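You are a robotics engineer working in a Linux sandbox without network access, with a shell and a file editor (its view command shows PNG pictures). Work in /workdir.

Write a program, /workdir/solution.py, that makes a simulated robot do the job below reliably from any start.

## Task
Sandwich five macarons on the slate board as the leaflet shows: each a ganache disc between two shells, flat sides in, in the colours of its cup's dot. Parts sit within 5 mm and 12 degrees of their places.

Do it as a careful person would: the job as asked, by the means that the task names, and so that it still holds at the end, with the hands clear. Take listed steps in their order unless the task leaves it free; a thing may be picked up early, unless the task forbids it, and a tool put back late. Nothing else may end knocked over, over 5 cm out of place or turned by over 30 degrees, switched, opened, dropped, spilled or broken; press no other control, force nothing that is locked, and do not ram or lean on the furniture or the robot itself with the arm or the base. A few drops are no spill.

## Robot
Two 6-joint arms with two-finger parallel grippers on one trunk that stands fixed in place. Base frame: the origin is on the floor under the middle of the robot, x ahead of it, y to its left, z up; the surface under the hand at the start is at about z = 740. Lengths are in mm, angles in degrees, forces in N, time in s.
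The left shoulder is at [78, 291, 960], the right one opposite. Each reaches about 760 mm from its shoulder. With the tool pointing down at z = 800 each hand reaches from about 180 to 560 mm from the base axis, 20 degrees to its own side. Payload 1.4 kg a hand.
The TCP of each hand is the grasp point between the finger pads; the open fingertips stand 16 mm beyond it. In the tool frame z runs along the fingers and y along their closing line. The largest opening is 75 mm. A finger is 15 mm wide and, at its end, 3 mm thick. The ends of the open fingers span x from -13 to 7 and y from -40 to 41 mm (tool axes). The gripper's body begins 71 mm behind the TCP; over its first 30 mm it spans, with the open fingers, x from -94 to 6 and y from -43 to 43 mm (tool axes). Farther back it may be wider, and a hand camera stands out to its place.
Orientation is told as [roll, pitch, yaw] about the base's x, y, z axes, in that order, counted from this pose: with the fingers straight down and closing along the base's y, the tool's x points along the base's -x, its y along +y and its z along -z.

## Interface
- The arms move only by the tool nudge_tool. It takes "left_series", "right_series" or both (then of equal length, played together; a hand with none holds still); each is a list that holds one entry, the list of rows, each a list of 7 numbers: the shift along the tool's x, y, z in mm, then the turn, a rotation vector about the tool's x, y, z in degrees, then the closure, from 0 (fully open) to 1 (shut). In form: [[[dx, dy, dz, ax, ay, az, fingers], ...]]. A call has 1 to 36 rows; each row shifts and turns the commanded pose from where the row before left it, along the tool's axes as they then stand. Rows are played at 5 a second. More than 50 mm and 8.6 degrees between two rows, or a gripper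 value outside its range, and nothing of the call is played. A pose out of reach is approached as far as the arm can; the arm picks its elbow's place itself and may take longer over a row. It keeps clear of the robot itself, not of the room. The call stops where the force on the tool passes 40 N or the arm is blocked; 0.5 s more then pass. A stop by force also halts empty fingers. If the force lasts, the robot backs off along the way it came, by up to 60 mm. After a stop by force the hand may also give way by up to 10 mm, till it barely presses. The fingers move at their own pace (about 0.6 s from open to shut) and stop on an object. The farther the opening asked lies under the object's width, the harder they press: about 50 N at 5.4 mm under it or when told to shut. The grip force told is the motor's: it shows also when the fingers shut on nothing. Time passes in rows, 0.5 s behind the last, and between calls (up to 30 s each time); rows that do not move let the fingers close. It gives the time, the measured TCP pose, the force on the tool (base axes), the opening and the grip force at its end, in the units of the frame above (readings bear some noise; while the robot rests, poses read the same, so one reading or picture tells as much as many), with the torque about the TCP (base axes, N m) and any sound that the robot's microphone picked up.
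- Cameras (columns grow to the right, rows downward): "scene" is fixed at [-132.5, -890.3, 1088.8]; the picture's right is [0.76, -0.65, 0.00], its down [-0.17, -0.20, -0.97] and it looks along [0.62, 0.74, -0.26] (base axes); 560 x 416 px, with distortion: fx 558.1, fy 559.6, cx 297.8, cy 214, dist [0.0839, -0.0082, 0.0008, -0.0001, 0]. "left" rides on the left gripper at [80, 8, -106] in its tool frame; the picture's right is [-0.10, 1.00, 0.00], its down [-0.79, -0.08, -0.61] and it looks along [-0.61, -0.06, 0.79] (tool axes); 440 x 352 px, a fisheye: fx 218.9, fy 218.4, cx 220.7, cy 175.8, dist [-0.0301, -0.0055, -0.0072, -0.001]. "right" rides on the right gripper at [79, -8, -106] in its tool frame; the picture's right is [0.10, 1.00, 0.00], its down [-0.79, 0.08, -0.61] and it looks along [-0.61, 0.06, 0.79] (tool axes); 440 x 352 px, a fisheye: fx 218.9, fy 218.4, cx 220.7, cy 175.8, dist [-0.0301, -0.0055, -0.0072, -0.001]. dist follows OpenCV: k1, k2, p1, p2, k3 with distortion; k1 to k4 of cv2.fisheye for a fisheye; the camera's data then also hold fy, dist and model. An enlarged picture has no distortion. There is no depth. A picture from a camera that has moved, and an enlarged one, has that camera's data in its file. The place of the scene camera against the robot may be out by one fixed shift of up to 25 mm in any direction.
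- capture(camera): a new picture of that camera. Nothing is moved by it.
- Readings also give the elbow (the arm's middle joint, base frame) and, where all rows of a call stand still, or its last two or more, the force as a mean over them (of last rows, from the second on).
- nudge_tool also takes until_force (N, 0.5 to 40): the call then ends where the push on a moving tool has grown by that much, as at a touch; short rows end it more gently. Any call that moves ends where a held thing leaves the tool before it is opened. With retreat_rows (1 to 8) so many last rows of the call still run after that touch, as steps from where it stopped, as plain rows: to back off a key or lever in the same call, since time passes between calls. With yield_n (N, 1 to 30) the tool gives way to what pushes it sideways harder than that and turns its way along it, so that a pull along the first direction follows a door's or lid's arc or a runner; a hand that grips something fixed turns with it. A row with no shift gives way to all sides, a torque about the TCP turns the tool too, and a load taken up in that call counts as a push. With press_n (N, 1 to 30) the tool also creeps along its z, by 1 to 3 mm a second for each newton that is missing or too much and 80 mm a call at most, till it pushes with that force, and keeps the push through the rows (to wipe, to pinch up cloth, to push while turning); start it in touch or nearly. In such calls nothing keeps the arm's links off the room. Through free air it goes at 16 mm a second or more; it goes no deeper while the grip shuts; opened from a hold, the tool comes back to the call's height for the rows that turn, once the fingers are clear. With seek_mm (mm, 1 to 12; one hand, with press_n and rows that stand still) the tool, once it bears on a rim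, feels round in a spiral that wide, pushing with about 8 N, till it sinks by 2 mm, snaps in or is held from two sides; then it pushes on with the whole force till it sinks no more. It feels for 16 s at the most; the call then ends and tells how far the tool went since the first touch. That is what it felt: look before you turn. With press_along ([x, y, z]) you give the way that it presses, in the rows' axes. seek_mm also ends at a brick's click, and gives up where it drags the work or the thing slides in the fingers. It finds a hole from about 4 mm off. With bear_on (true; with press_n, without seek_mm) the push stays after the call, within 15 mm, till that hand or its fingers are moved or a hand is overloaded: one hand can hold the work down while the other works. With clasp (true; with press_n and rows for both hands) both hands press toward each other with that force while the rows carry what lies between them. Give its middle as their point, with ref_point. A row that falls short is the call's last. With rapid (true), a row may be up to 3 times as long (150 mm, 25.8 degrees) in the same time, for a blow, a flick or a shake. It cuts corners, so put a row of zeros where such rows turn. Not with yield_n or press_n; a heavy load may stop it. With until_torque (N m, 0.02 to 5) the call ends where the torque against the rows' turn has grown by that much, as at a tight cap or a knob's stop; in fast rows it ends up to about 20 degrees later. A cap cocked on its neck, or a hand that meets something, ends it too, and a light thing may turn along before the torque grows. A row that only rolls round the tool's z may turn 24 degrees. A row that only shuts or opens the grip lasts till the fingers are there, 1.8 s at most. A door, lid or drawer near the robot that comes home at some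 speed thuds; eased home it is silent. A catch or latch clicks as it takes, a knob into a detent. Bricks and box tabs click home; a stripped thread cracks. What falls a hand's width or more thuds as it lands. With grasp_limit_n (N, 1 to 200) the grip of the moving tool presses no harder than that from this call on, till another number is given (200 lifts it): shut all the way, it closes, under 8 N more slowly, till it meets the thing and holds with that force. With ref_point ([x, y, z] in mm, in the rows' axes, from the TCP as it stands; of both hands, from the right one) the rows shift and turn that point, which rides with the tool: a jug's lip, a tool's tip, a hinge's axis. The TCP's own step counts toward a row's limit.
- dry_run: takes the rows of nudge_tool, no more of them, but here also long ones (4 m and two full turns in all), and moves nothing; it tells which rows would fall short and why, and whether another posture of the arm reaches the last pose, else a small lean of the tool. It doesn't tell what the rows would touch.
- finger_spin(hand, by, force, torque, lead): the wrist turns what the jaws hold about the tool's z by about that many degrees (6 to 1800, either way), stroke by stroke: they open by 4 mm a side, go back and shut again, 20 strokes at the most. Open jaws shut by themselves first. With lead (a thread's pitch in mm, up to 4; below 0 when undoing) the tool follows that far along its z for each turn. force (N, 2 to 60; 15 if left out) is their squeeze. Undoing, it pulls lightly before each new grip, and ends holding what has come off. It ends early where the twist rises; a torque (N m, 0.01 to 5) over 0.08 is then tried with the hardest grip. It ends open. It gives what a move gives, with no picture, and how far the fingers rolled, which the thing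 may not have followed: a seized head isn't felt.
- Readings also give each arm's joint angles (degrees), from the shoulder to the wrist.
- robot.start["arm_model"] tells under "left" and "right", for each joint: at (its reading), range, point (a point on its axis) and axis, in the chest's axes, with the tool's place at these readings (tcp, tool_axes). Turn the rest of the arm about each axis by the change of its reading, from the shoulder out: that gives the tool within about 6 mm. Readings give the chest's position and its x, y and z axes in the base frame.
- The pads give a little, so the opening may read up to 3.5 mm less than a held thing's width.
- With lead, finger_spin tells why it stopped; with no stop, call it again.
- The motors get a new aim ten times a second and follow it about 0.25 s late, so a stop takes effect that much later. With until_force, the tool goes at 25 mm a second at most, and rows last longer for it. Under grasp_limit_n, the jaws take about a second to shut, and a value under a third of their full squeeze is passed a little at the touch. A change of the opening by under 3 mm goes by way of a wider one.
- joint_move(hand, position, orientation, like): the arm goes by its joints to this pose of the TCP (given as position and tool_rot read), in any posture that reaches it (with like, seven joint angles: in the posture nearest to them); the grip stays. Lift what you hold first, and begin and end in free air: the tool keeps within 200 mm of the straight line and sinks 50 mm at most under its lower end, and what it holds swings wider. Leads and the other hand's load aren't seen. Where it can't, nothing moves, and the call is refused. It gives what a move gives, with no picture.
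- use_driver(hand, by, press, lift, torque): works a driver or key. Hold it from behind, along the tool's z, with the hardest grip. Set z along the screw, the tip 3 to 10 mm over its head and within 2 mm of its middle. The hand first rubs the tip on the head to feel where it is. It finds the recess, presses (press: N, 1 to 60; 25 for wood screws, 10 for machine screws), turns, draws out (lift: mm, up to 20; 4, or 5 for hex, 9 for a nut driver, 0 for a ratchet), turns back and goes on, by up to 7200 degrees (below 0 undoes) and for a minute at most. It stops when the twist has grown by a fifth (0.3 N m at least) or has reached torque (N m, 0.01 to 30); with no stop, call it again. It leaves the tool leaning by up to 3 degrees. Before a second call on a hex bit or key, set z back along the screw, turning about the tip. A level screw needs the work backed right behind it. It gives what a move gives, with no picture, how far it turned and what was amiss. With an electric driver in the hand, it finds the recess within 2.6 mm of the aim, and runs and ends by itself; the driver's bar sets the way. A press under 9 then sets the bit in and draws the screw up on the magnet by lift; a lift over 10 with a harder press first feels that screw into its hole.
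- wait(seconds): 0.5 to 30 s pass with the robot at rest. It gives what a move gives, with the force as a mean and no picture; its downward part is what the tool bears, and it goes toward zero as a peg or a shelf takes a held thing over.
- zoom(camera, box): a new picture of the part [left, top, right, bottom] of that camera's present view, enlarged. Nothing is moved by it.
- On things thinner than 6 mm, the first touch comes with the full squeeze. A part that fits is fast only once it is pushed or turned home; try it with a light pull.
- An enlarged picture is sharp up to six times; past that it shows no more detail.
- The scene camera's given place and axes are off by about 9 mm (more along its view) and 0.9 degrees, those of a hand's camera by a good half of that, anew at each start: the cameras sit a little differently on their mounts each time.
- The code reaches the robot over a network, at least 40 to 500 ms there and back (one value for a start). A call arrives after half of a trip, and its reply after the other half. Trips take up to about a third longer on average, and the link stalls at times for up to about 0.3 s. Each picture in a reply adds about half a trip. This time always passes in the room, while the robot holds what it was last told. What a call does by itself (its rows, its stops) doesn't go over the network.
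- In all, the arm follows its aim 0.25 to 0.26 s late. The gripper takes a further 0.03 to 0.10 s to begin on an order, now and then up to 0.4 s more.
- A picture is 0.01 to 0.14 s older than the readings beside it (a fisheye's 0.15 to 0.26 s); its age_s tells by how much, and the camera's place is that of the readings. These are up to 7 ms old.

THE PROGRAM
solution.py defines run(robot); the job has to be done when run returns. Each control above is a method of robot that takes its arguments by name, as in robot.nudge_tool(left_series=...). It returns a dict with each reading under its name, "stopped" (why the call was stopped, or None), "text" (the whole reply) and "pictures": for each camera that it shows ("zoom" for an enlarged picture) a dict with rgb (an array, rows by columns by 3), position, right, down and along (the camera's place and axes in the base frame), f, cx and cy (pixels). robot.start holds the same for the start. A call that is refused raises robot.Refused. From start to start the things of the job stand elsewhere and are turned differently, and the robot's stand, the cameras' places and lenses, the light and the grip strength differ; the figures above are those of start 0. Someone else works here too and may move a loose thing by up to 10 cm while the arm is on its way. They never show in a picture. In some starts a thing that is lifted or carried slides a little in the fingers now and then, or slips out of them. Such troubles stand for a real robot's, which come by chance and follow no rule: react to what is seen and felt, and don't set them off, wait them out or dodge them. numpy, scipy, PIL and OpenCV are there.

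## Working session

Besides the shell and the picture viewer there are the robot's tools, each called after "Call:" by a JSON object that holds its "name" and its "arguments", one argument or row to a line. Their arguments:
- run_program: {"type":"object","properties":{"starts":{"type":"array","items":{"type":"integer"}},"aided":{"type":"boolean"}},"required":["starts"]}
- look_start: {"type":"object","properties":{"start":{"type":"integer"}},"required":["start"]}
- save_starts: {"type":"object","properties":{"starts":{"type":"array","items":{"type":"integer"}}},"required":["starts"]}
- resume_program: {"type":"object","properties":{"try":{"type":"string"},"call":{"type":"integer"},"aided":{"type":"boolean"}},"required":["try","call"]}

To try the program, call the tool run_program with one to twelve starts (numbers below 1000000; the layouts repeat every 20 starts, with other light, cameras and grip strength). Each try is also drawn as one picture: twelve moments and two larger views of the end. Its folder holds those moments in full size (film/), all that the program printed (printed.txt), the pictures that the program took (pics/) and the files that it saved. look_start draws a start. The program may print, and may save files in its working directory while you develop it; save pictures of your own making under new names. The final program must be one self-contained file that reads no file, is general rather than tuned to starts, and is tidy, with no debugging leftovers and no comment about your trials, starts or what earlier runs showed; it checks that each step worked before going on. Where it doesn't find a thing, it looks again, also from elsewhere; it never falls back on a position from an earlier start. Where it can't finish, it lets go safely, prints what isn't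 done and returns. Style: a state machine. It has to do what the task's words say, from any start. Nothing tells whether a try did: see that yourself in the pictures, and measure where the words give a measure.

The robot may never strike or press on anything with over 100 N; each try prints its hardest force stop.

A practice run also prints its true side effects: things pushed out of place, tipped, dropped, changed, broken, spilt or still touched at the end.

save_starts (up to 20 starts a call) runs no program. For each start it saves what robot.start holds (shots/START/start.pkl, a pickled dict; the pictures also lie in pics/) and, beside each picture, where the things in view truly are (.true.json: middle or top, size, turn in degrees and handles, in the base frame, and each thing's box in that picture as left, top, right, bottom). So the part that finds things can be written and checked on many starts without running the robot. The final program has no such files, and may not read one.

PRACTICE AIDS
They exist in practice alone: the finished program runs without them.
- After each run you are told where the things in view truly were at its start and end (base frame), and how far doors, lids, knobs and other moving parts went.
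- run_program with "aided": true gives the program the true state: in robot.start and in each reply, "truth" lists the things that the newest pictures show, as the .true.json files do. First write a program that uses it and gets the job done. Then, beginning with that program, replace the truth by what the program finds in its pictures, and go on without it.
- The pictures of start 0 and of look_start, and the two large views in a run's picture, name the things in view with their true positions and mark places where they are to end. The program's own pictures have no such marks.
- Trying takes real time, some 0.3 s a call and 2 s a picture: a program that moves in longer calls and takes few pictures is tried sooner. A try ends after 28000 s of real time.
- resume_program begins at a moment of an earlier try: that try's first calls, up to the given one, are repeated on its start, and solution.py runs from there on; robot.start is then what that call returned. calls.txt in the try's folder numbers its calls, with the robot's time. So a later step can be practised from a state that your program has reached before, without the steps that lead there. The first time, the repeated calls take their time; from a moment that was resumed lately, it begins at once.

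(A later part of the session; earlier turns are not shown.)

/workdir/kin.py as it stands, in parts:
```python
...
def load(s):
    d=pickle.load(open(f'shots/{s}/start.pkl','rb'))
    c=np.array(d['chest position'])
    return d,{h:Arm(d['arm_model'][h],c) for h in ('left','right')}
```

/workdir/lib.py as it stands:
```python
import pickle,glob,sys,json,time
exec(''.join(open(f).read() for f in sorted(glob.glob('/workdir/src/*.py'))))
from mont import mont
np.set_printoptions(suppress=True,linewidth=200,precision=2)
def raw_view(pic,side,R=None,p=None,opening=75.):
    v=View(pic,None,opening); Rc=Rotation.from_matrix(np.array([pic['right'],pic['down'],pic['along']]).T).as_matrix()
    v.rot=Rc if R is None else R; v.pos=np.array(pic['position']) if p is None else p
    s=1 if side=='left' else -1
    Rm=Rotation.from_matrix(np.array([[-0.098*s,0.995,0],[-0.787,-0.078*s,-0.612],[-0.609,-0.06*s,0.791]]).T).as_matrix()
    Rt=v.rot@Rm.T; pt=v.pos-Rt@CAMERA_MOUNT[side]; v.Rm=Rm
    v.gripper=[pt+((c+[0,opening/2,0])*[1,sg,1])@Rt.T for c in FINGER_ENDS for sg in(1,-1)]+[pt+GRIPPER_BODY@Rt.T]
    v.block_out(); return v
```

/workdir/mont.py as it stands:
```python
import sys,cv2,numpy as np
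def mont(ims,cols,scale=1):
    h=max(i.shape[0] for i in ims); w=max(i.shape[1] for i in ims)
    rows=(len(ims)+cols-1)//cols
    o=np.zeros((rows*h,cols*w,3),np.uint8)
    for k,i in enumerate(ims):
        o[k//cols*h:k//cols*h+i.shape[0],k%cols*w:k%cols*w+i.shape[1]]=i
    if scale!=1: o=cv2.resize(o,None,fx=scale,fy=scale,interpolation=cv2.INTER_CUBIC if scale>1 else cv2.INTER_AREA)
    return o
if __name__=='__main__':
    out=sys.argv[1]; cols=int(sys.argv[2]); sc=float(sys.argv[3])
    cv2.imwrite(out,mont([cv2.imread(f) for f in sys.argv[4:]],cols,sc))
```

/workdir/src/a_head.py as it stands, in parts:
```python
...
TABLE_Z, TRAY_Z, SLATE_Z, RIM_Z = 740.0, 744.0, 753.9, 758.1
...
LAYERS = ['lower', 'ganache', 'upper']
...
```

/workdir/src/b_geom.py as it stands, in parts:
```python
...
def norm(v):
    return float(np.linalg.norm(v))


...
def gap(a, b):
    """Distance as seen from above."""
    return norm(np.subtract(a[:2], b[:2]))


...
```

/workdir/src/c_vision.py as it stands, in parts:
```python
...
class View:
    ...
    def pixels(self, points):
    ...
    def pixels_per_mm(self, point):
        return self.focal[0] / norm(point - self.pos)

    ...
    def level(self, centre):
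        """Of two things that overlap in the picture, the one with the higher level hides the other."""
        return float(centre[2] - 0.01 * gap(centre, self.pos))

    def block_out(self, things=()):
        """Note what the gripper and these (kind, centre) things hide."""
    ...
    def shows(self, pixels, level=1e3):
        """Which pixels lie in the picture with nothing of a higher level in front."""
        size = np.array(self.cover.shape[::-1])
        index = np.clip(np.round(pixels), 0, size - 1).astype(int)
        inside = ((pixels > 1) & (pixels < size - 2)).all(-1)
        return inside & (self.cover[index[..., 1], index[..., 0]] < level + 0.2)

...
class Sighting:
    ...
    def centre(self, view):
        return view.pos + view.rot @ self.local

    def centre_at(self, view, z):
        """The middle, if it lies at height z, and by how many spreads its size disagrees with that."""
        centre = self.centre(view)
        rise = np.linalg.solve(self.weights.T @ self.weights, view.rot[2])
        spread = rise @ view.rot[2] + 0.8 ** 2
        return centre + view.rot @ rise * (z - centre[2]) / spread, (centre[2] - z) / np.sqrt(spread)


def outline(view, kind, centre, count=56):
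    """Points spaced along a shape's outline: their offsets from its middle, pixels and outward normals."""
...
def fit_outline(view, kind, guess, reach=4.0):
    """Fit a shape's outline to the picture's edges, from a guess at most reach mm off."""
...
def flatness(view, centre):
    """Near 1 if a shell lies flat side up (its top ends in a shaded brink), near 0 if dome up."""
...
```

```bash
cd /workdir && cat cal5.py cal6.py tab.py t2.py t3.py; nproc; free -g; python3 tab.py
```

```text
# joint fit of geometry + per-picture poses, using fisheye and zoom pictures with truth
import pickle,sys
from cal2 import *
from scipy.sparse import lil_matrix
G0=dict(sp=66.,dy=-26.,zd=754.,f0=19.8,f1=20.2,b0=20.,b1=18.5,b2=15.5,b3=10.,g0=18.2,g1=19.)
def shapes(g):
    up=lathe([(-5,g['f0']),(-3,g['f1']),(-0.5,g['b0']),(1.5,g['b1']),(3,g['b2']),(4.3,g['b3']),(5,3)])
    return dict(up=up,down=up*[1,1,-1],gan=lathe([(-4,g['g0']),(-3.2,g['g1']),(3.2,g['g1']),(4,g['g0'])]),dot=lathe([(0,12.55)]),rim=lathe([(0,24.35)]))
def things(T):
    o=[]
    for t in T:
        c=tuple(t['centre'])
        if 'shell' in t['name'] and 'tray' not in t['name']: o.append(('down' if t['tilt']>90 else 'up',c,0,0,t['name']))
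        elif 'disc' in t['name']: o.append(('gan',c,0,0,t['name']))
        elif 'slate' in t['name']:
            for i in range(5): o+= [('dot',c,t['yaw'],i,'dot'),('rim',c,t['yaw'],i,'rim')]
    return o
def centre(th,g,d):
    k,c,yaw,i,n=th; c=np.array(c)+[d[0],d[1],0]
    if k in('dot','rim'):
        a=np.radians(yaw+d[2]); x=(i-2)*g['sp']; y=g['dy']+(39.8*g['sp']/66 if k=='rim' else 0)
        return np.array([c[0]+x*np.cos(a)-y*np.sin(a),c[1]+x*np.sin(a)+y*np.cos(a),g['zd']+(4.15 if k=='rim' else 0)])
    return c
def light_edges(pic,q,nr,reach,sign=1):
    t=np.arange(-reach-2,reach+2.01,0.5); U=q[:,None]+nr[:,None]*t[None,:,None]; C=pic.sample(U).sum(-1)
    H,W=pic.rgb.shape[:2]; ok=((U>1)&(U<[W-2,H-2])).all((1,2))
    G=np.pad(sign*(C[:,:-2]-C[:,2:]),((0,0),(1,1))); g=np.clip(G.argmax(1),2,len(t)-3); r=np.arange(len(q)); idx=np.arange(len(t))[None]
    Wt=np.maximum(G-0.5*G[r,g][:,None],0)*(np.abs(idx-g[:,None])<=3)
    return (Wt*t).sum(1)/np.maximum(Wt.sum(1),1e-6),ok&(G[r,g]>15)&(g>2)&(g<len(t)-3)
if __name__=='__main__':
    V=[]
    for run in ('004_start1','004_start4','005_start7'):
        L=pickle.load(open(f'runs/{run}/log.pkl','rb'))
        for a,b in zip(L,L[1:]):
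            if a[0]=='pic' and b[0]=='zoom':
                h=a[1]; pic=Pic(a[3]['pictures'][h]); z=Pic(b[3]['pictures']['zoom'])
                r=fit(pic,mods(a[3]['truth']),pic.R,pic.p)
                if r and z.f[0]<450: V.append(dict(pics=[pic,z],R=r[0][0],p=r[0][1],T=things(a[3]['truth']),run=run,h=h,r=a[2]))
    LM={th[1]:np.zeros(3) for v in V for th in v['T']}; lk={k:i for i,k in enumerate(LM)}
    g=dict(G0); keys=list(g); K=len(keys); NL=3*len(LM)
    for reach in (5,3,3):
        S_=shapes(g)
        for v in V:
            O=[]
            for pi,pic in enumerate(v['pics']):
                for th in v['T']:
                    Xc=(S_[th[0]]+centre(th,g,LM[th[1]])-v['p'])@v['R']
                    if Xc[:,2].min()<30: continue
                    i,j,w,q,nr=outline(pic,Xc,24 if pi==0 else 48)
                    if np.abs(q).max()>1000 or np.ptp(q,axis=0).min()<9: continue
                    if th[0] in('dot','rim'): off,ok=light_edges(pic,q,nr,reach)
                    else:
                        l='vanilla' in th[4]; c=q.mean(0); fg=np.median(pic.sample((c+(q-c)*0.75)[None])[0],0)
                        if fg.sum()<120 or (not l and np.linalg.norm(chroma(fg)-1/3)<0.03): continue
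                        off,ok,out=edges(pic,q,nr,reach,light=l); ok&=out.sum(1)>170
                    if ok.sum()<len(q)*.6: continue
                    O.append((pi,th,i[ok],j[ok],w[ok],(q+nr*off[:,None])[ok],nr[ok]))
            v['O']=O
        def f(x):
            gg=dict(zip(keys,x)); S_=shapes(gg); o=[]; lm=x[K:K+NL].reshape(-1,3)
            for m,v in enumerate(V):
                y=x[K+NL+6*m:][:6]; R=Rot.from_rotvec(y[:3]).as_matrix()@v['R']; p=v['p']+y[3:]
                for pi,th,i,j,w,U,N in v['O']:
                    P=S_[th[0]][i]*(1-w)+S_[th[0]][j]*w+centre(th,gg,lm[lk[th[1]]])
                    o.append(((v['pics'][pi].pix((P-p)@R)-U)*N).sum(1))
            return np.concatenate(o+[lm.ravel()*4,(x[:K]-list(G0.values()))*.5])
        n=sum(len(a[2]) for v in V for a in v['O']); S=lil_matrix((n+NL+K,K+NL+6*len(V))); S[:n,:K]=1; s=0
        for m,v in enumerate(V):
            for a in v['O']:
                e=s+len(a[2]); S[s:e,K+NL+6*m:K+NL+6*m+6]=1; S[s:e,K+3*lk[a[1][1]]:K+3*lk[a[1][1]]+3]=1; s=e
        for i in range(NL): S[n+i,K+i]=1
        for i in range(K): S[n+NL+i,i]=1
        r=least_squares(f,np.r_[list(g.values()),np.ravel(list(LM.values())),np.zeros(6*len(V))],loss='soft_l1',f_scale=0.5,jac_sparsity=S,x_scale='jac',max_nfev=8); x=r.x
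        g.update(zip(keys,x)); LM=dict(zip(LM,x[K:K+NL].reshape(-1,3)))
        for m,v in enumerate(V):
            y=x[K+NL+6*m:][:6]; v['R']=Rot.from_rotvec(y[:3]).as_matrix()@v['R']; v['p']=v['p']+y[3:]
        print({k:round(float(a),2) for k,a in g.items()},np.median(np.abs(r.fun)),np.abs(x[K:K+NL]).max(),flush=True)
    pickle.dump((V,g,LM),open('cal5.pkl','wb'))
import pickle,numpy as np
from vis import Pic
exec(open('src/a_head.py').read()+open('src/b_geom.py').read())
V,g,LM=pickle.load(open('cal5.pkl','rb'))
np.set_printoptions(suppress=True,linewidth=200)
for run in ('004_start1','004_start4','005_start7'):
    d=pickle.load(open(f"shots/{run.split('start')[1]}/start.pkl",'rb'))
    for h in ('left','right'):
        E=[v for v in V if v['run']==run and v['h']==h]
        if not E: continue
        ch=Chain(d['arm_model'][h],np.array(d['chest position']))
        q=np.array([np.array(v['r'][h+'_joint angles'])[JOINTS] for v in E])
        R0=np.array([v['pics'][0].R for v in E]); p0=np.array([v['pics'][0].p for v in E]); R1=np.array([v['R'] for v in E]); p1=np.array([v['p'] for v in E])
        p,R,P,A=ch.forward(q); Rt=R.transpose(0,2,1); mR=Rt@R0; mp=apply(Rt,p0-p)
        pts=[(P[:,1]+P[:,2])/2,(P[:,2]+P[:,3])/2,P[:,4],p+R@np.array([-44,0,-110])]; ms=[1.5,1.0,0.4,0.9]; first=[1,2,3,5]
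        tau=np.array([sum(m*(np.cross(c-P[:,j],[0,0,-9.81])*A[:,j]).sum(1) for c,m,f in zip(pts,ms,first) if f>=j) for j in range(6)]).T/1000
        dirn=np.sign(np.diff(np.r_[[ch.home],q],axis=0))
        for mode in ('','g','s','gs','gsr','gsrb'):
            def f(x):
                dq=x[:6]+(np.r_[0,x[12:16],0]*tau if 'g' in mode else 0)+(x[22]*dirn if 'b' in mode else 0)
                p2,R2,_,_=ch.forward(q+dq)
                if 'r' in mode: W=turn([x[19],x[20],0]); p2=(p2-ch.shoulder)@W.T+ch.shoulder; R2=W@R2
                if 's' in mode: p2=p2+x[16:19]
                Rc=R2@mR@turn(x[6:9]); pc=p2+apply(R2,mp+x[9:12]); t=np.array([0,0,170.])
                er=rotvec(R1@Rc.transpose(0,2,1)); ep=p1+R1@t-pc-Rc@t
                return np.r_[er.ravel()/.2,ep.ravel()/.5,x[:6]/4,x[6:9]/.6,x[9:12]/4,x[12:16]/[.3,.3,1,1],x[16:19]/8,x[19:]]
            r=least_squares(f,np.zeros(23),loss='soft_l1'); x=r.x; n=3*len(E)
            print(run,h[0],mode.ljust(4),round(r.cost),'rot',(r.fun[:n].reshape(-1,3).std(0)*.2).round(2),'pos',(r.fun[n:2*n].reshape(-1,3).std(0)*.5).round(2),'off',x[:6].round(1),'m',x[6:12].round(1),'g',x[12:16].round(2),'s',x[16:21].round(1),x[22].round(2))
import json,pickle,glob
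for s in range(20):
    th={}
    for f in glob.glob(f'shots/{s}/pics/*.true.json'):
        for t in json.load(open(f))['things']:
            th[(t['name'],tuple(t['centre']))]=t
    d=pickle.load(open(f'shots/{s}/start.pkl','rb'))
    print('==',s,'L',d['left_position'],d['left_tool_rot'],'R',d['right_position'],d['right_tool_rot'],'chest',d['chest position'],'scene',d['pictures']['scene']['position'], 'sh', d['arm_model']['left']['point'][0], d['arm_model']['right']['point'][0])
    o=[]
    for k in sorted(th):
        t=th[k]; c=t['centre']
        o.append(f"{t['name'][:4]}{'v' if t['tilt']>90 else ''}({c[0]:.0f},{c[1]:.0f})"+(f" z{c[2]} yaw {t['yaw']} {t['size']}" if 'slate' in t['name'] else ''))
    print(' '.join(o))
from lib import *
ims=[]
for run in ('004_start1','004_start4','005_start7'):
    L=pickle.load(open(f'runs/{run}/log.pkl','rb'))
    for h in ('left','right'):
        Z=[raw_view(e[3]['pictures']['zoom'],h) for e in L if e[0]=='zoom' and e[1]==h and 350<e[3]['pictures']['zoom']['f']<420]
        if not Z: continue
        print(run,h,'nominal',(FINGERTIP-CAMERA_MOUNT[h])@Z[0].Rm,'all',find_fingertips(Z,CAMERA_MOUNT[h],Z[0].Rm))
        print('   ',[None if (t:=find_fingertips([z],CAMERA_MOUNT[h],z.Rm)) is None else t.round(1).tolist() for z in Z])
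for s in range(20):
    d=pickle.load(open(f'shots/{s}/start.pkl','rb')); o=[]
    for h in ('left','right'):
        v=raw_view(d['pictures'][h],h); t0=time.time()
        B=find_blobs(v,749,30,49); D=find_blobs(v,754,19,31)
        im=v.rgb[...,::-1].astype(np.uint8).copy(); im[v.cover>0]//=2
        for b in B+D:
            n=min(COLOURS,key=lambda n:unlikeness(b.colour,n)); u=v.pixels(b.centre).astype(int)
            cv2.polylines(im,[v.ring(b.centre,b.width/2).astype(np.int32)],True,(0,0,255) if b.width>30.5 else (255,0,255))
            if b.width>30.5: cv2.putText(im,n[:2]+'%.1f'%unlikeness(b.colour,n),(int(u[0])-15,int(u[1])),0,0.35,(0,0,0))
        ims.append(im)
print(time.time()-t0)
cv2.imwrite('v/a.png',mont(ims[10:26],4))
from lib import *
ims=[]
for run in ('004_start1','004_start4','005_start7'):
    L=pickle.load(open(f'runs/{run}/log.pkl','rb'))
    for h in ('left','right'):
        Z=[raw_view(e[3]['pictures']['zoom'],h) for e in L if e[0]=='zoom' and e[1]==h and 350<e[3]['pictures']['zoom']['f']<420]
        if not Z: continue
        step=.2; xs, ys = np.arange(-22, 32, step), np.arange(-62, 62, step)
        plane = np.stack(np.broadcast_arrays(xs[:, None], ys, FINGERTIP[2]), -1); local=(plane-CAMERA_MOUNT[h])@Z[0].Rm
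        A=[v.colours(v.pixels(v.pos + local @ v.rot.T)).mean(2) for v in Z]
        ims+= [cv2.cvtColor(a.astype(np.uint8),cv2.COLOR_GRAY2BGR) for a in (np.max(A,0),A[min(11,len(A)-1)])]
cv2.imwrite('v/a.png',mont(ims,2,0.8))
2
               total        used        free      shared  buff/cache   available
Mem:               3           0           3           0           0           3
Swap:              0           0           0
== 0 L [287.5, 173.8, 1005.8] [0.2, -0.4, -0.5] R [273.9, -436.8, 956.4] [-0.3, 0.6, -0.5] chest [-0.1, 0.1, 959.9] scene [-132.5 -890.3 1088.8] sh [60.0, 300.0, -40.9] [60.0, -300.0, -40.9]
bluev(382,101) blue(388,169) browv(582,82) brow(589,150) cara(546,-535) choc(464,-582) greev(515,88) gree(522,156) mang(401,-506) purpv(449,95) purp(455,162) rasp(481,-518) slat(382,-238) z749.0 yaw -107.0 [336.0, 86.0, 19.0] vani(399,-564) yellv(315,108) yell(322,175)
== 1 L [309.8, 244.4, 957.3] [-0.4, -0.2, -0.4] R [283.8, -421.4, 955.9] [-0.2, 0.7, -0.4] chest [0.2, 0.1, 959.9] scene [-397.   830.9 1938. ] sh [60.0, 300.0, -40.9] [60.0, -300.0, -40.9]
bluev(345,116) blue(350,184) browv(546,102) brow(551,170) cara(494,-523) choc(409,-584) greev(479,107) gree(484,174) mang(362,-506) purpv(412,111) purp(417,179) rasp(428,-514) slat(413,-183) z749.0 yaw -91.0 [336.0, 86.0, 19.0] vani(353,-571) yellv(279,121) yell(283,189)
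== 2 L [334.1, 210.8, 957.5] [-0.6, -0.3, -0.5] R [278.2, -436.0, 986.5] [-0.2, 0.7, -0.6] chest [-0.1, 0.0, 960.0] scene [-167.8  735.4 2104.6] sh [60.0, 300.0, -40.9] [60.0, -300.0, -40.9]
bluev(390,111) blue(400,178) browv(588,80) brow(599,147) cara(548,-509) choc(479,-574) greev(522,90) gree(533,158) mang(414,-507) purpv(456,101) purp(467,168) rasp(474,-489) slat(472,-213) z749.0 yaw -85.0 [336.0, 86.0, 19.0] vani(412,-573) yellv(324,122) yell(334,189)
== 3 L [336.5, 207.6, 958.6] [-0.3, -0.3, -0.6] R [280.5, -433.1, 957.7] [-0.1, 0.5, -0.7] chest [0.0, -0.0, 960.1] scene [ -14.  -906.1 1077.9] sh [60.0, 300.0, -40.9] [60.0, -300.0, -40.9]
blue(459,170) bluev(484,93) brow(673,190) browv(683,123) cara(526,-480) choc(448,-533) gree(607,180) greev(617,113) mang(394,-456) purp(540,170) purpv(551,103) rasp(467,-479) slat(432,-184) z749.0 yaw 83.0 [336.0, 86.0, 19.0] vani(382,-521) yell(408,150) yellv(418,83)
== 4 L [323.7, 227.1, 957.5] [-0.3, -0.3, -0.5] R [292.7, -406.1, 978.3] [-0.1, 0.7, -0.7] chest [-0.0, 0.1, 960.1] scene [-277.9  764.7 1399.3] sh [60.0, 300.0, -40.9] [60.0, -300.0, -40.9]
bluev(360,132) blue(360,200) browv(561,131) brow(561,199) cara(462,-470) choc(405,-545) gree(492,216) greev(494,131) mang(329,-489) purpv(427,132) purp(427,200) rasp(395,-480) slat(378,-137) z749.0 yaw -83.0 [336.0, 86.0, 19.0] vani(338,-554) yellv(293,132) yell(293,200)
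== 5 L [316.4, 233.8, 957.8] [-0.3, 0.4, -0.4] R [327.3, -75.2, 958.0] [0.0, -0.7, 0.6] chest [0.1, 0.1, 959.9] scene [ -40.2 -936.9 1206.2] sh [60.0, 300.0, -40.9] [60.0, -300.0, -40.9]
bluev(349,96) blue(350,164) browv(550,92) brow(551,160) cara(432,-507) choc(357,-599) greev(483,93) gree(484,161) mang(283,-541) purpv(416,95) purp(417,163) rasp(350,-533) slat(342,-207) z749.0 yaw -91.0 [336.0, 86.0, 19.0] vani(290,-606) yellv(282,98) yell(284,166)
== 6 L [353.8, 179.3, 958.7] [0.1, -0.5, -0.4] R [278.7, -431.2, 1001.8] [-0.3, 0.6, -0.4] chest [0.0, 0.0, 960.1] scene [-138.8 -295.6 2075. ] sh [60.0, 300.0, -40.9] [60.0, -300.0, -40.9]
blue(409,147) bluev(414,80) brow(610,161) browv(614,93) cara(486,-523) choc(421,-598) gree(543,156) greev(547,89) mang(356,-530) purp(476,152) purpv(481,84) rasp(429,-523) slat(322,-170) z749.0 yaw 106.0 [336.0, 86.0, 19.0] vani(354,-596) yell(342,143) yellv(347,75)
== 7 L [289.3, 169.7, 1003.9] [0.1, -0.4, -0.5] R [274.9, -441.5, 956.2] [-0.2, 0.6, -0.4] chest [0.2, 0.1, 960.0] scene [ -95.5 -904.8 1139.5] sh [60.0, 300.0, -40.9] [60.0, -300.0, -40.9]
blue(382,155) bluev(385,87) brow(583,163) browv(586,95) cara(521,-488) choc(469,-567) gree(516,160) greev(519,93) mang(390,-516) purp(449,158) purpv(452,90) rasp(455,-502) slat(418,-240) z749.0 yaw -82.0 [336.0, 86.0, 19.0] vani(403,-580) yell(315,152) yellv(318,84)
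== 8 L [332.3, 332.0, 957.4] [0.1, -0.3, -0.5] R [297.3, -396.2, 954.9] [-0.2, 0.6, -0.6] chest [0.0, -0.1, 959.8] scene [-410.2  794.7 2085.6] sh [60.0, 300.0, -40.9] [60.0, -300.0, -40.9]
bluev(334,161) blue(343,229) browv(534,136) brow(542,204) cara(364,-476) choc(297,-542) greev(467,145) gree(476,212) mang(228,-490) purpv(401,153) purp(409,221) rasp(297,-476) slat(312,-147) z749.0 yaw -71.0 [336.0, 86.0, 19.0] vani(230,-542) yellv(268,170) yell(276,237)
== 9 L [356.7, 174.4, 958.0] [0.2, -0.7, -0.6] R [269.1, -57.0, 1005.2] [0.1, -0.6, 0.5] chest [0.1, -0.1, 960.1] scene [ 130.1 -730.2 1537.4] sh [60.0, 300.0, -40.9] [60.0, -300.0, -40.9]
bluev(449,123) blue(454,191) browv(650,108) brow(655,176) cara(608,-495) choc(544,-563) greev(583,113) gree(588,181) mang(475,-499) purpv(516,118) purp(521,186) rasp(542,-497) slat(433,-241) z749.0 yaw -106.0 [336.0, 86.0, 19.0] vani(477,-565) yellv(383,128) yell(388,196)
== 10 L [291.8, 269.0, 957.1] [0.4, -0.3, -0.5] R [301.4, -385.6, 955.4] [-0.2, 0.6, -0.5] chest [-0.0, -0.1, 960.1] scene [-416.9  775.6 2016. ] sh [60.0, 300.0, -40.9] [60.0, -300.0, -40.9]
bluev(392,215) blue(403,282) browv(590,183) brow(601,250) cara(459,-416) choc(400,-490) greev(524,194) gree(535,261) mang(326,-432) purpv(458,204) purp(469,271) rasp(393,-424) slat(415,-121) z749.0 yaw -94.0 [336.0, 86.0, 19.0] vani(334,-498) yellv(326,225) yell(336,293)
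== 11 L [297.5, 262.9, 982.2] [0.3, -0.4, -0.5] R [290.6, -408.6, 957.2] [-0.3, 0.6, -0.5] chest [-0.1, 0.1, 960.0] scene [ -48.4  -57.6 2086.9] sh [60.0, 300.0, -40.9] [60.0, -300.0, -40.9]
bluev(345,160) blue(356,228) browv(544,129) brow(555,196) cara(527,-460) choc(468,-533) greev(478,139) gree(488,207) mang(377,-467) purpv(412,150) purp(422,217) rasp(461,-467) slat(387,-198) z749.0 yaw -78.0 [336.0, 86.0, 19.0] vani(403,-558) yell(275,248) yellv(279,171)
== 12 L [294.4, 157.7, 1017.8] [-0.6, -0.1, -0.5] R [280.1, -429.9, 1014.9] [-0.2, 0.5, -0.6] chest [-0.1, 0.1, 960.2] scene [  38.4 -137.1 1736. ] sh [60.0, 300.0, -40.9] [60.0, -300.0, -40.9]
blue(299,161) bluev(301,93) brow(500,166) browv(501,98) cara(512,-518) choc(428,-575) gree(433,164) greev(434,97) mang(363,-485) purp(366,163) purpv(367,95) rasp(444,-511) slat(367,-222) z749.0 yaw -87.0 [336.0, 86.0, 19.0] vani(363,-558) yell(232,160) yellv(234,92)
== 13 L [315.2, 440.1, 957.7] [0.6, -0.1, 0.4] R [311.8, -356.8, 954.6] [-0.3, 0.6, -0.5] chest [0.1, 0.0, 960.0] scene [ -13.1   83.4 1792.7] sh [60.0, 300.0, -40.9] [60.0, -300.0, -40.9]
bluev(285,225) blue(289,293) browv(485,212) brow(490,280) cara(494,-422) choc(424,-485) greev(418,216) gree(422,301) mang(361,-415) purpv(351,221) purp(356,288) rasp(428,-419) slat(339,-118) z749.0 yaw -87.0 [336.0, 86.0, 19.0] vani(357,-481) yellv(218,229) yell(222,297)
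== 14 L [356.1, 174.2, 957.8] [0.1, -0.4, -0.6] R [272.5, -441.8, 1001.7] [-0.3, 0.5, -0.4] chest [0.1, -0.0, 960.0] scene [ 139.6 -123.  1738.2] sh [60.0, 300.0, -40.9] [60.0, -300.0, -40.9]
blue(480,142) bluev(481,74) brow(681,147) browv(682,79) cara(495,-485) choc(433,-571) gree(614,145) greev(615,77) mang(362,-491) purp(547,144) purpv(548,76) rasp(428,-488) slat(451,-194) z749.0 yaw -79.0 [336.0, 86.0, 19.0] vani(365,-557) yell(413,141) yellv(414,73)
== 15 L [345.2, 191.6, 958.0] [-0.6, -0.2, -0.5] R [261.1, -458.1, 957.0] [-0.1, 0.6, -0.6] chest [-0.1, -0.1, 960.0] scene [-303.8  836.8 1887.4] sh [60.0, 300.0, -40.9] [60.0, -300.0, -40.9]
blue(466,107) bluev(469,39) brow(667,115) browv(669,47) cara(581,-575) choc(512,-638) gree(600,112) greev(602,44) mang(453,-554) purp(533,110) purpv(536,42) rasp(515,-572) slat(474,-255) z749.0 yaw -91.0 [336.0, 86.0, 19.0] vani(445,-636) yell(399,105) yellv(402,37)
== 16 L [287.3, 174.4, 1023.3] [0.2, -0.5, -0.5] R [282.1, -425.2, 955.0] [-0.3, 0.6, -0.5] chest [-0.3, 0.0, 959.9] scene [ -611.5 -1294.7  1683.6] sh [60.0, 300.0, -40.9] [60.0, -300.0, -40.9]
bluev(310,102) blue(313,170) browv(511,93) brow(514,160) cara(525,-491) choc(470,-567) greev(444,96) gree(447,164) mang(382,-501) purp(373,172) purpv(377,99) rasp(459,-502) slat(329,-208) z749.0 yaw -98.0 [336.0, 86.0, 19.0] vani(404,-578) yellv(243,106) yell(246,174)
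== 17 L [292.0, 165.3, 1000.5] [0.0, -0.5, -0.5] R [264.5, -453.2, 957.4] [-0.1, 0.6, -0.5] chest [0.1, -0.1, 959.9] scene [ -18.  -742.2 1385.2] sh [60.0, 300.0, -40.9] [60.0, -300.0, -40.9]
blue(439,111) bluev(444,44) brow(640,140) browv(644,57) cara(523,-501) choc(448,-558) gree(573,120) greev(578,52) mang(390,-484) purp(506,116) purpv(511,48) rasp(462,-482) slat(477,-234) z749.0 yaw -99.0 [336.0, 86.0, 19.0] vani(381,-549) yell(372,107) yellv(377,39)
== 18 L [288.3, 170.9, 1020.9] [-0.1, -0.3, -0.5] R [280.8, -426.8, 956.8] [-0.2, 0.5, -0.5] chest [0.1, 0.2, 960.0] scene [  58.7 -391.1 1731. ] sh [60.0, 300.0, -40.9] [60.0, -300.0, -40.9]
bluev(369,111) blue(378,178) browv(569,86) brow(582,169) cara(427,-516) choc(350,-571) greev(502,94) gree(511,162) mang(294,-495) purpv(436,103) purp(444,170) rasp(361,-505) slat(338,-207) z749.0 yaw -83.0 [336.0, 86.0, 19.0] vani(284,-560) yellv(303,119) yell(311,187)
== 19 L [289.1, 271.9, 1017.4] [0.3, -0.4, -0.4] R [303.3, -382.9, 956.9] [-0.2, 0.6, -0.6] chest [0.1, -0.2, 960.0] scene [-131. -589. 1933.] sh [60.0, 300.0, -40.9] [60.0, -300.0, -40.9]
bluev(408,206) blue(408,274) browv(609,205) brow(609,273) cara(457,-409) choc(380,-464) greev(542,206) gree(542,274) mang(330,-373) purpv(475,206) purp(475,274) rasp(391,-399) slat(378,-112) z749.0 yaw -76.0 [336.0, 86.0, 19.0] vani(314,-453) yellv(341,207) yell(341,275)
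```

View /workdir/start0/pics/000_scene.png

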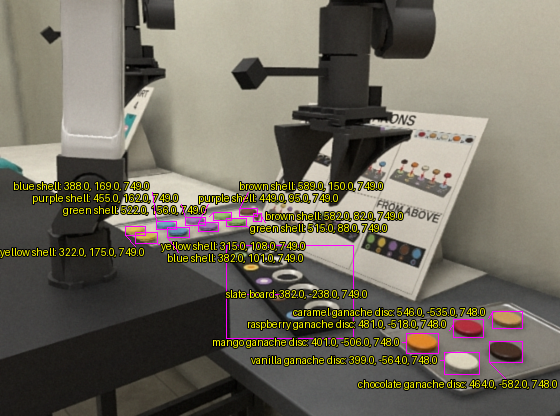

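```bash
cd /workdir && cat > t4.py <<'EOF'
from lib import *
import vis
V,g,LM=pickle.load(open('cal5.pkl','rb'))
print(g,len(V))
out=[]
for v in V:
    o=dict(run=v['run'],h=v['h'],R=v['R'],p=v['p'],r={k:x for k,x in v['r'].items() if k not in('pictures','text')},T=[])
    for k,c,yaw,i,n in v['T']:
        d=LM[c]; c=np.array(c)+[d[0],d[1],0]
        if k in('dot','rim'):
            a=np.radians(yaw+d[2]); x=(i-2)*g['sp']; y=g['dy']+(39.8 if k=='rim' else 0)
            c=np.array([c[0]+x*np.cos(a)-y*np.sin(a),c[1]+x*np.sin(a)+y*np.cos(a),SLATE_Z if k=='dot' else RIM_Z])
        o['T'].append(({'up':'upper','down':'lower','gan':'ganache'}.get(k,k),c,n))
    o['key']=v['pics'][0].p
    out.append(o)
del V
for run in ('004_start1','004_start4','005_start7'):
    L=pickle.load(open(f'runs/{run}/log.pkl','rb'))
    for a,b in zip(L,L[1:]):
        if a[0]=='pic' and b[0]=='zoom':
            for o in out:
                if o['run']==run and np.allclose(o['key'],a[3]['pictures'][a[1]]['position']):
                    o['pics']=[a[3]['pictures'][a[1]],b[3]['pictures']['zoom']]
pickle.dump(out,open('views.pkl','wb'))
ims=[o['pics'][k]['rgb'][...,::-1] for o in out[::9] for k in (0,1)]
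cv2.imwrite('v/a.png',mont(ims[:12],4,0.9))
EOF
python3 t4.py; ls -la views.pkl
```

```text
{'sp': np.float64(65.97967760091052), 'dy': np.float64(-26.332328279463127), 'zd': np.float64(753.759408331558), 'f0': np.float64(19.93881717781904), 'f1': np.float64(20.569284574212723), 'b0': np.float64(19.900448979008402), 'b1': np.float64(19.130037474527754), 'b2': np.float64(164.16919125438181), 'b3': np.float64(15.546335968237265), 'g0': np.float64(17.445665711436774), 'g1': np.float64(18.545838173525073)} 69
-rw-r--r-- 1 agent agent 72574756 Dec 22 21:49 views.pkl
```

View /workdir/v/a.png

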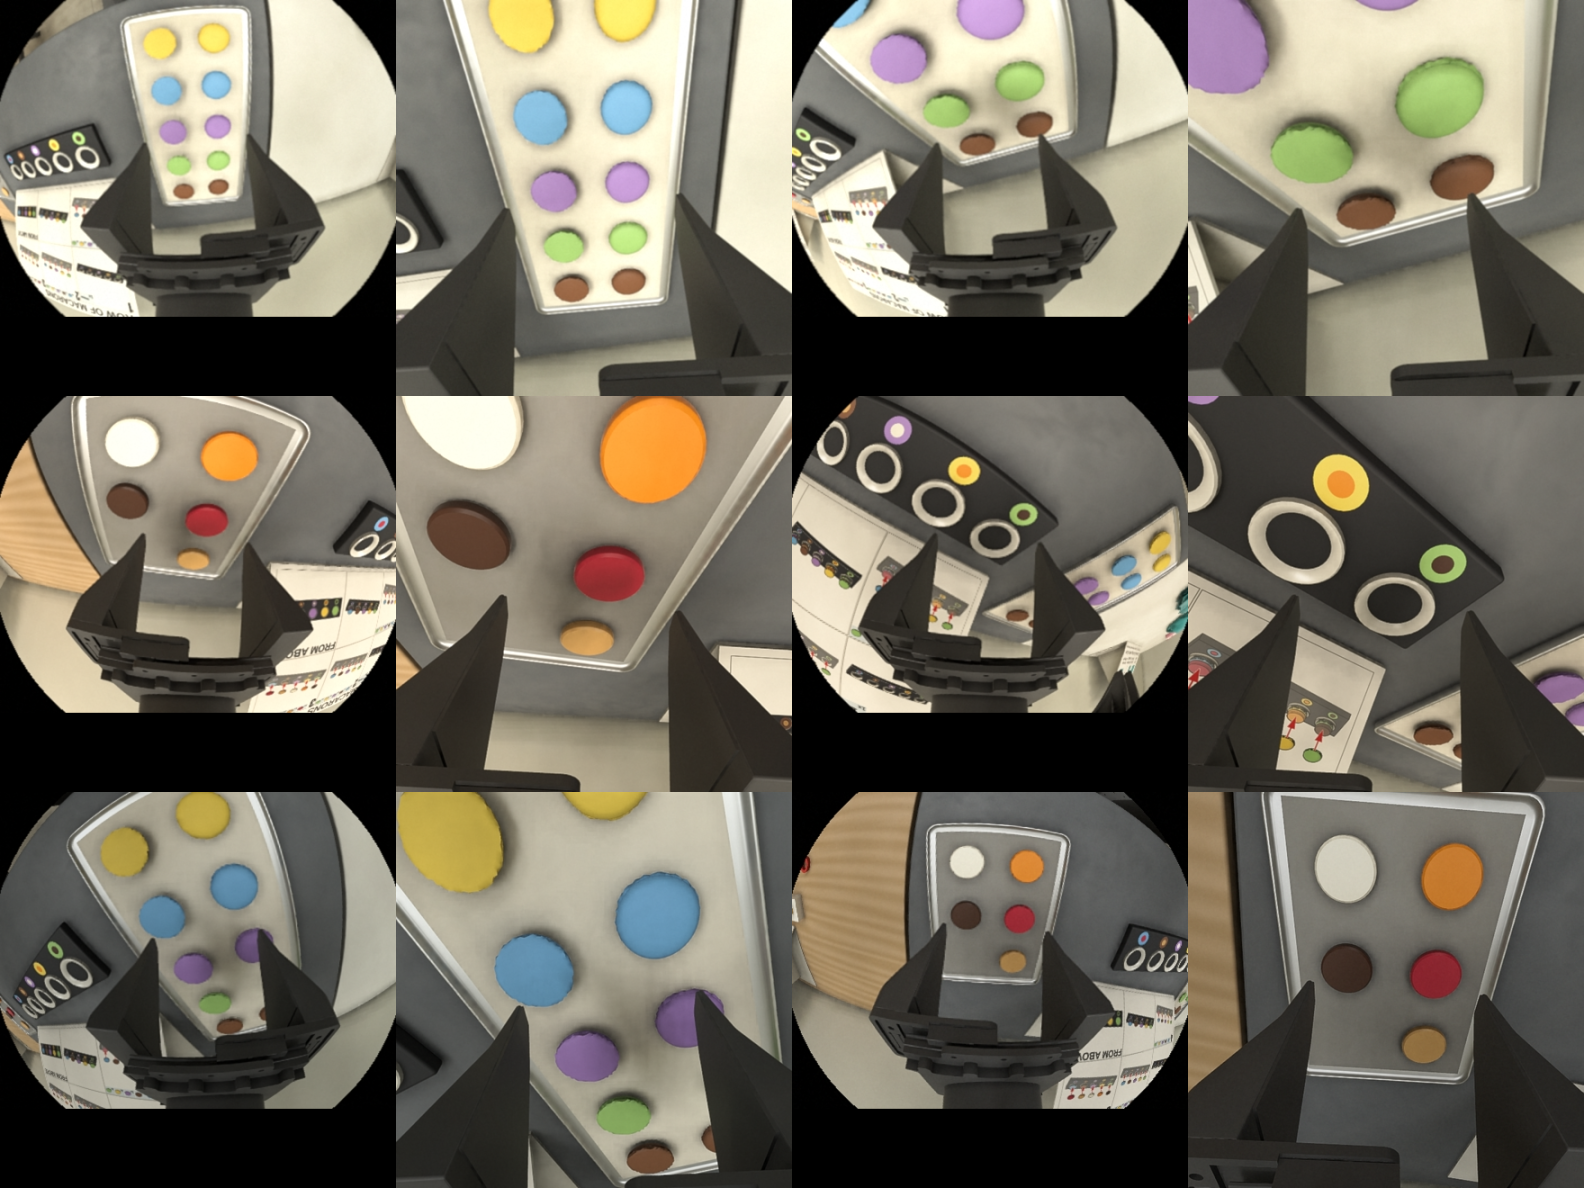

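```bash
cd /workdir && cat > t5.py <<'EOF'
from lib import *
O=pickle.load(open('views.pkl','rb')); rng=np.random.default_rng(0)
rows=[];t0=time.time();n=0
for o in O:
    for k in (0,1):
        v=raw_view(o['pics'][k],o['h'],o['R'],o['p']); v.block_out([(kd,c) for kd,c,nm in o['T'] if kd in LAYERS])
        for kd,c,nm in o['T']:
            if not v.shows(v.pixels(c),v.level(c)): continue
            s=fit_outline(v,kd,c+np.r_[rng.normal(0,1.5,2),0]); n+=1
            if s is None: rows.append((k,kd,nm,0,0,*[np.nan]*7,v.pixels_per_mm(c),np.nan)); continue
            e=s.centre(v)-c; sight=(c-v.pos)/norm(c-v.pos); cc,zs=s.centre_at(v,c[2])
            w=s.weights@(v.rot.T@e)
            fl=flatness(v,cc) if kd in('upper','lower') else None
            rows.append((k,kd,nm,s.share,s.agreement,e@sight,norm(e-(e@sight)*sight),gap(cc,c),zs,norm(w),np.nan if fl is None else fl,np.degrees(np.arcsin(-sight[2])),v.pixels_per_mm(c),0))
print((time.time()-t0)/n)
for k in (0,1):
    for kd in ('lower','upper','ganache','dot','rim'):
        A=np.array([r[3:] for r in rows if r[0]==k and r[1]==kd],float)
        for lo,hi in ((0,.7),(.7,1.1),(1.1,1.7),(1.7,9)):
            B=A[(A[:,9]>lo)&(A[:,9]<=hi)]
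            if len(B)<3: continue
            G=B[(B[:,0]>.55)&(B[:,1]>.7)]
            if len(G)<2: print(k,kd,lo,len(B),'none');continue
            print(k,kd.ljust(7),lo,len(B),len(G),'along %.1f±%.1f lat %.2f/%.1f xy %.2f/%.1f w %.1f/%.1f'%(np.median(G[:,2]),G[:,2].std(),np.median(G[:,3]),G[:,3].max(),np.median(G[:,4]),G[:,4].max(),np.median(G[:,6]),G[:,6].max()),'flat',np.nanpercentile(G[:,7],[0,10,50,90,100]) if kd in('lower','upper') else '')
for nm in sorted({r[2] for r in rows}):
    A=np.array([r[3:] for r in rows if r[2]==nm and r[-2]>1.1],float); G=A[(A[:,0]>.55)&(A[:,1]>.7)]
    print(nm,len(A),len(G),'along %.1f±%.1f'%(np.median(G[:,2]),G[:,2].std()))
EOF
python3 t5.py
```

```text
0.003937907856377851
0 lower   0 83 61 along -1.7±7.8 lat 0.62/1.6 xy 1.27/4.3 w 1.3/2.5 flat [-0.17  0.28  0.63  0.76  0.84]
0 lower   0.7 62 55 along 0.7±7.1 lat 0.60/1.3 xy 0.93/3.0 w 1.6/4.9 flat [0.13 0.23 0.65 0.97 1.19]
0 lower   1.1 37 36 along 1.9±2.1 lat 0.35/0.8 xy 0.49/1.6 w 1.3/3.3 flat [0.19 0.34 0.69 1.12 1.24]
0 lower   1.7 5 5 along 1.9±1.6 lat 0.46/0.6 xy 0.91/2.4 w 1.8/3.4 flat [0.71 0.8  1.07 1.32 1.49]
0 upper   0 87 73 along 1.1±9.8 lat 0.54/1.8 xy 0.79/10.0 w 1.0/2.3 flat [0.1  0.21 0.29 0.41 0.5 ]
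0 upper   0.7 33 32 along -0.5±2.1 lat 0.56/1.0 xy 0.67/1.1 w 1.4/2.0 flat [0.12 0.19 0.33 0.39 0.45]
0 upper   1.1 29 29 along -0.5±0.9 lat 0.33/0.7 xy 0.36/1.2 w 1.1/2.0 flat [0.04 0.21 0.36 0.46 0.5 ]
0 upper   1.7 12 12 along 0.1±0.7 lat 0.26/0.7 xy 0.33/0.7 w 1.0/1.8 flat [0.22 0.23 0.24 0.29 0.3 ]
0 ganache 0 48 25 along 9.9±7.3 lat 0.54/4.3 xy 0.69/12.4 w 1.1/6.0 flat 
0 ganache 0.7 30 28 along 1.8±4.2 lat 0.51/0.9 xy 0.55/1.3 w 1.4/2.7 flat 
0 ganache 1.1 36 36 along 1.2±2.3 lat 0.42/1.0 xy 0.40/1.4 w 1.4/3.6 flat 
0 dot     0 68 45 along -6.9±10.8 lat 0.42/1.2 xy 0.88/3.5 w 1.0/2.3 flat 
0 dot     0.7 90 81 along -2.7±3.7 lat 0.44/0.9 xy 0.63/1.7 w 1.4/2.3 flat 
0 dot     1.1 54 53 along -0.4±0.9 lat 0.40/0.5 xy 0.46/1.2 w 1.5/1.9 flat 
0 rim     0 91 62 along -9.8±7.2 lat 0.55/1.7 xy 1.35/4.7 w 1.5/3.8 flat 
0 rim     0.7 102 99 along -2.8±5.0 lat 0.61/1.7 xy 1.06/6.5 w 1.9/4.0 flat 
0 rim     1.1 44 44 along -0.4±1.2 lat 0.59/0.8 xy 0.69/2.9 w 2.0/2.8 flat 
1 lower   0.7 19 14 along 0.8±5.6 lat 0.39/1.4 xy 0.89/2.1 w 1.2/3.9 flat [0.25 0.46 1.14 1.32 1.34]
1 lower   1.1 45 40 along 1.3±4.7 lat 0.23/1.1 xy 0.55/2.2 w 1.0/4.1 flat [0.3  0.33 1.   1.15 1.29]
1 lower   1.7 42 33 along 0.5±1.6 lat 0.17/0.9 xy 0.22/1.6 w 0.8/3.0 flat [0.35 0.48 0.89 1.18 1.26]
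1 upper   0 3 3 along 3.3±5.3 lat 0.61/0.7 xy 1.64/3.3 w 1.4/1.6 flat [0.11 0.11 0.14 0.15 0.15]
1 upper   0.7 9 8 along -0.4±3.4 lat 0.24/0.6 xy 0.28/2.0 w 0.8/1.5 flat [0.1  0.13 0.25 0.32 0.34]
1 upper   1.1 25 21 along -2.2±1.9 lat 0.15/0.9 xy 0.11/0.7 w 0.8/1.7 flat [0.12 0.26 0.31 0.45 0.48]
1 upper   1.7 35 35 along -1.1±1.0 lat 0.07/0.7 xy 0.16/1.0 w 0.7/1.8 flat [0.08 0.2  0.36 0.48 0.61]
1 ganache 1.1 27 27 along 0.1±1.8 lat 0.16/0.7 xy 0.19/0.7 w 0.6/2.0 flat 
1 ganache 1.7 34 29 along 0.1±2.7 lat 0.15/0.9 xy 0.16/1.5 w 0.7/4.8 flat 
1 dot     0.7 3 3 along -8.0±2.0 lat 0.13/0.1 xy 0.23/0.3 w 0.8/0.9 flat 
1 dot     1.1 38 37 along -0.8±1.3 lat 0.08/0.2 xy 0.10/0.3 w 0.5/0.8 flat 
1 dot     1.7 45 45 along 0.3±0.5 lat 0.07/0.2 xy 0.08/0.5 w 0.4/0.9 flat 
1 rim     1.1 51 49 along -0.9±1.6 lat 0.12/0.6 xy 0.19/1.6 w 0.6/1.6 flat 
1 rim     1.7 47 46 along -0.0±1.4 lat 0.12/0.3 xy 0.10/2.8 w 0.6/2.3 flat 
blue shell 55 51 along -0.1±2.8
brown shell 23 21 along 1.2±1.5
caramel ganache disc 15 15 along 0.2±1.0
chocolate ganache disc 21 18 along -0.5±1.1
dot 139 137 along -0.1±1.1
green shell 49 46 along -0.3±3.2
mango ganache disc 19 19 along 1.5±2.2
purple shell 59 54 along 0.4±3.3
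raspberry ganache disc 24 24 along 0.8±0.7
rim 142 139 along -0.4±1.5
vanilla ganache disc 18 16 along 3.3±4.2
yellow shell 44 39 along 0.4±1.2
```

```bash
cd /workdir && cat > t6.py <<'EOF'
from lib import *
O=pickle.load(open('views.pkl','rb')); rng=np.random.default_rng(0)
ims=[];res={0:[],1:[]};FL=[]
for o in O:
    for k in (0,1):
        v=raw_view(o['pics'][k],o['h'],o['R'],o['p']); v.block_out([(kd,c) for kd,c,nm in o['T'] if kd in LAYERS])
        for kd,c,nm in o['T']:
            if not v.shows(v.pixels(c),v.level(c)): continue
            s=fit_outline(v,kd,c+np.r_[rng.normal(0,1.5,2),0])
            if s is None or s.share<.55 or s.agreement<.7: continue
            e=s.centre(v)-c; sight=(c-v.pos)/norm(c-v.pos)
            if kd=='dot': res[k].append([*(v.pixels(s.centre(v))-v.pixels(c)),*(v.pixels(c)-v.middle),int(o['run'][-1]),o['h']=='left'])
            if kd in('lower','upper') and (f:=flatness(v,s.centre_at(v,749)[0])) is not None: FL.append((kd=='lower',np.degrees(np.arcsin(-sight[2])),v.pixels_per_mm(c),f))
            if v.pixels_per_mm(c)>1.1 and abs(e@sight)>5:
                u=v.pixels(c); r=30*v.pixels_per_mm(c); S=100/r
                M=np.array([[S,0,100-S*u[0]],[0,S,100-S*u[1]]]); im=cv2.warpAffine(v.rgb[...,::-1].astype(np.uint8),M,(200,200),flags=cv2.INTER_CUBIC)
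                for cc,col in ((c,(0,255,0)),(s.centre(v),(0,0,255))):
                    for p in outline(v,kd,cc,28)[1]: cv2.circle(im,tuple(np.round((p-u)*S+100).astype(int)),1,col,-1)
                cv2.putText(im,'%d %s %.1f %.2f %.2f'%(k,kd[:2],e@sight,s.share,s.agreement),(2,12),0,.45,(255,0,0)); ims.append(im)
for k in (0,1):
    A=np.array(res[k])
    for run in (1,4,7):
        for h in (0,1):
            B=A[(A[:,4]==run)&(A[:,5]==h)]
            if len(B)>3: print(k,run,h,len(B),np.median(B[:,:2],0),B[:,:2].std(0))
F=np.array(FL)
for lo in range(20,90,10):
    for l in (1,0):
        B=F[(F[:,0]==l)&(F[:,1]>lo)&(F[:,1]<=lo+10)&(F[:,2]>.7)]
        if len(B): print(lo,l,len(B),np.percentile(B[:,3],[0,10,50,90,100]))
print(len(ims)); cv2.imwrite('v/a.png',mont(ims[:28],7))
EOF
python3 t6.py
```

```text
0 1 0 50 [-0.28 -0.37] [0.2  0.16]
0 1 1 29 [ 0.01 -0.23] [0.11 0.2 ]
0 4 0 49 [-0.24 -0.37] [0.15 0.14]
0 4 1 25 [ 0.06 -0.14] [0.12 0.11]
0 7 0 28 [-0.3  -0.39] [0.12 0.09]
1 1 0 30 [ 0.14 -0.05] [0.09 0.07]
1 4 0 29 [ 0.17 -0.03] [0.13 0.05]
1 7 0 26 [0.12 0.  ] [0.09 0.06]
20 1 42 [0.53 0.74 1.09 1.19 1.29]
20 0 11 [0.08 0.12 0.25 0.32 0.45]
30 1 46 [0.3  0.59 0.9  1.1  1.49]
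30 0 28 [0.1  0.19 0.26 0.36 0.4 ]
40 1 28 [0.23 0.34 0.61 0.98 1.03]
40 0 23 [0.18 0.27 0.32 0.37 0.38]
50 1 21 [0.2  0.27 0.53 0.81 0.97]
50 0 28 [0.27 0.32 0.38 0.46 0.5 ]
60 1 22 [0.13 0.24 0.42 0.73 0.95]
60 0 14 [0.33 0.37 0.42 0.5  0.52]
70 1 8 [0.19 0.19 0.34 0.41 0.47]
70 0 12 [0.24 0.27 0.38 0.46 0.61]
80 1 4 [0.2  0.23 0.33 0.44 0.47]
80 0 6 [0.04 0.08 0.16 0.33 0.48]
24
```

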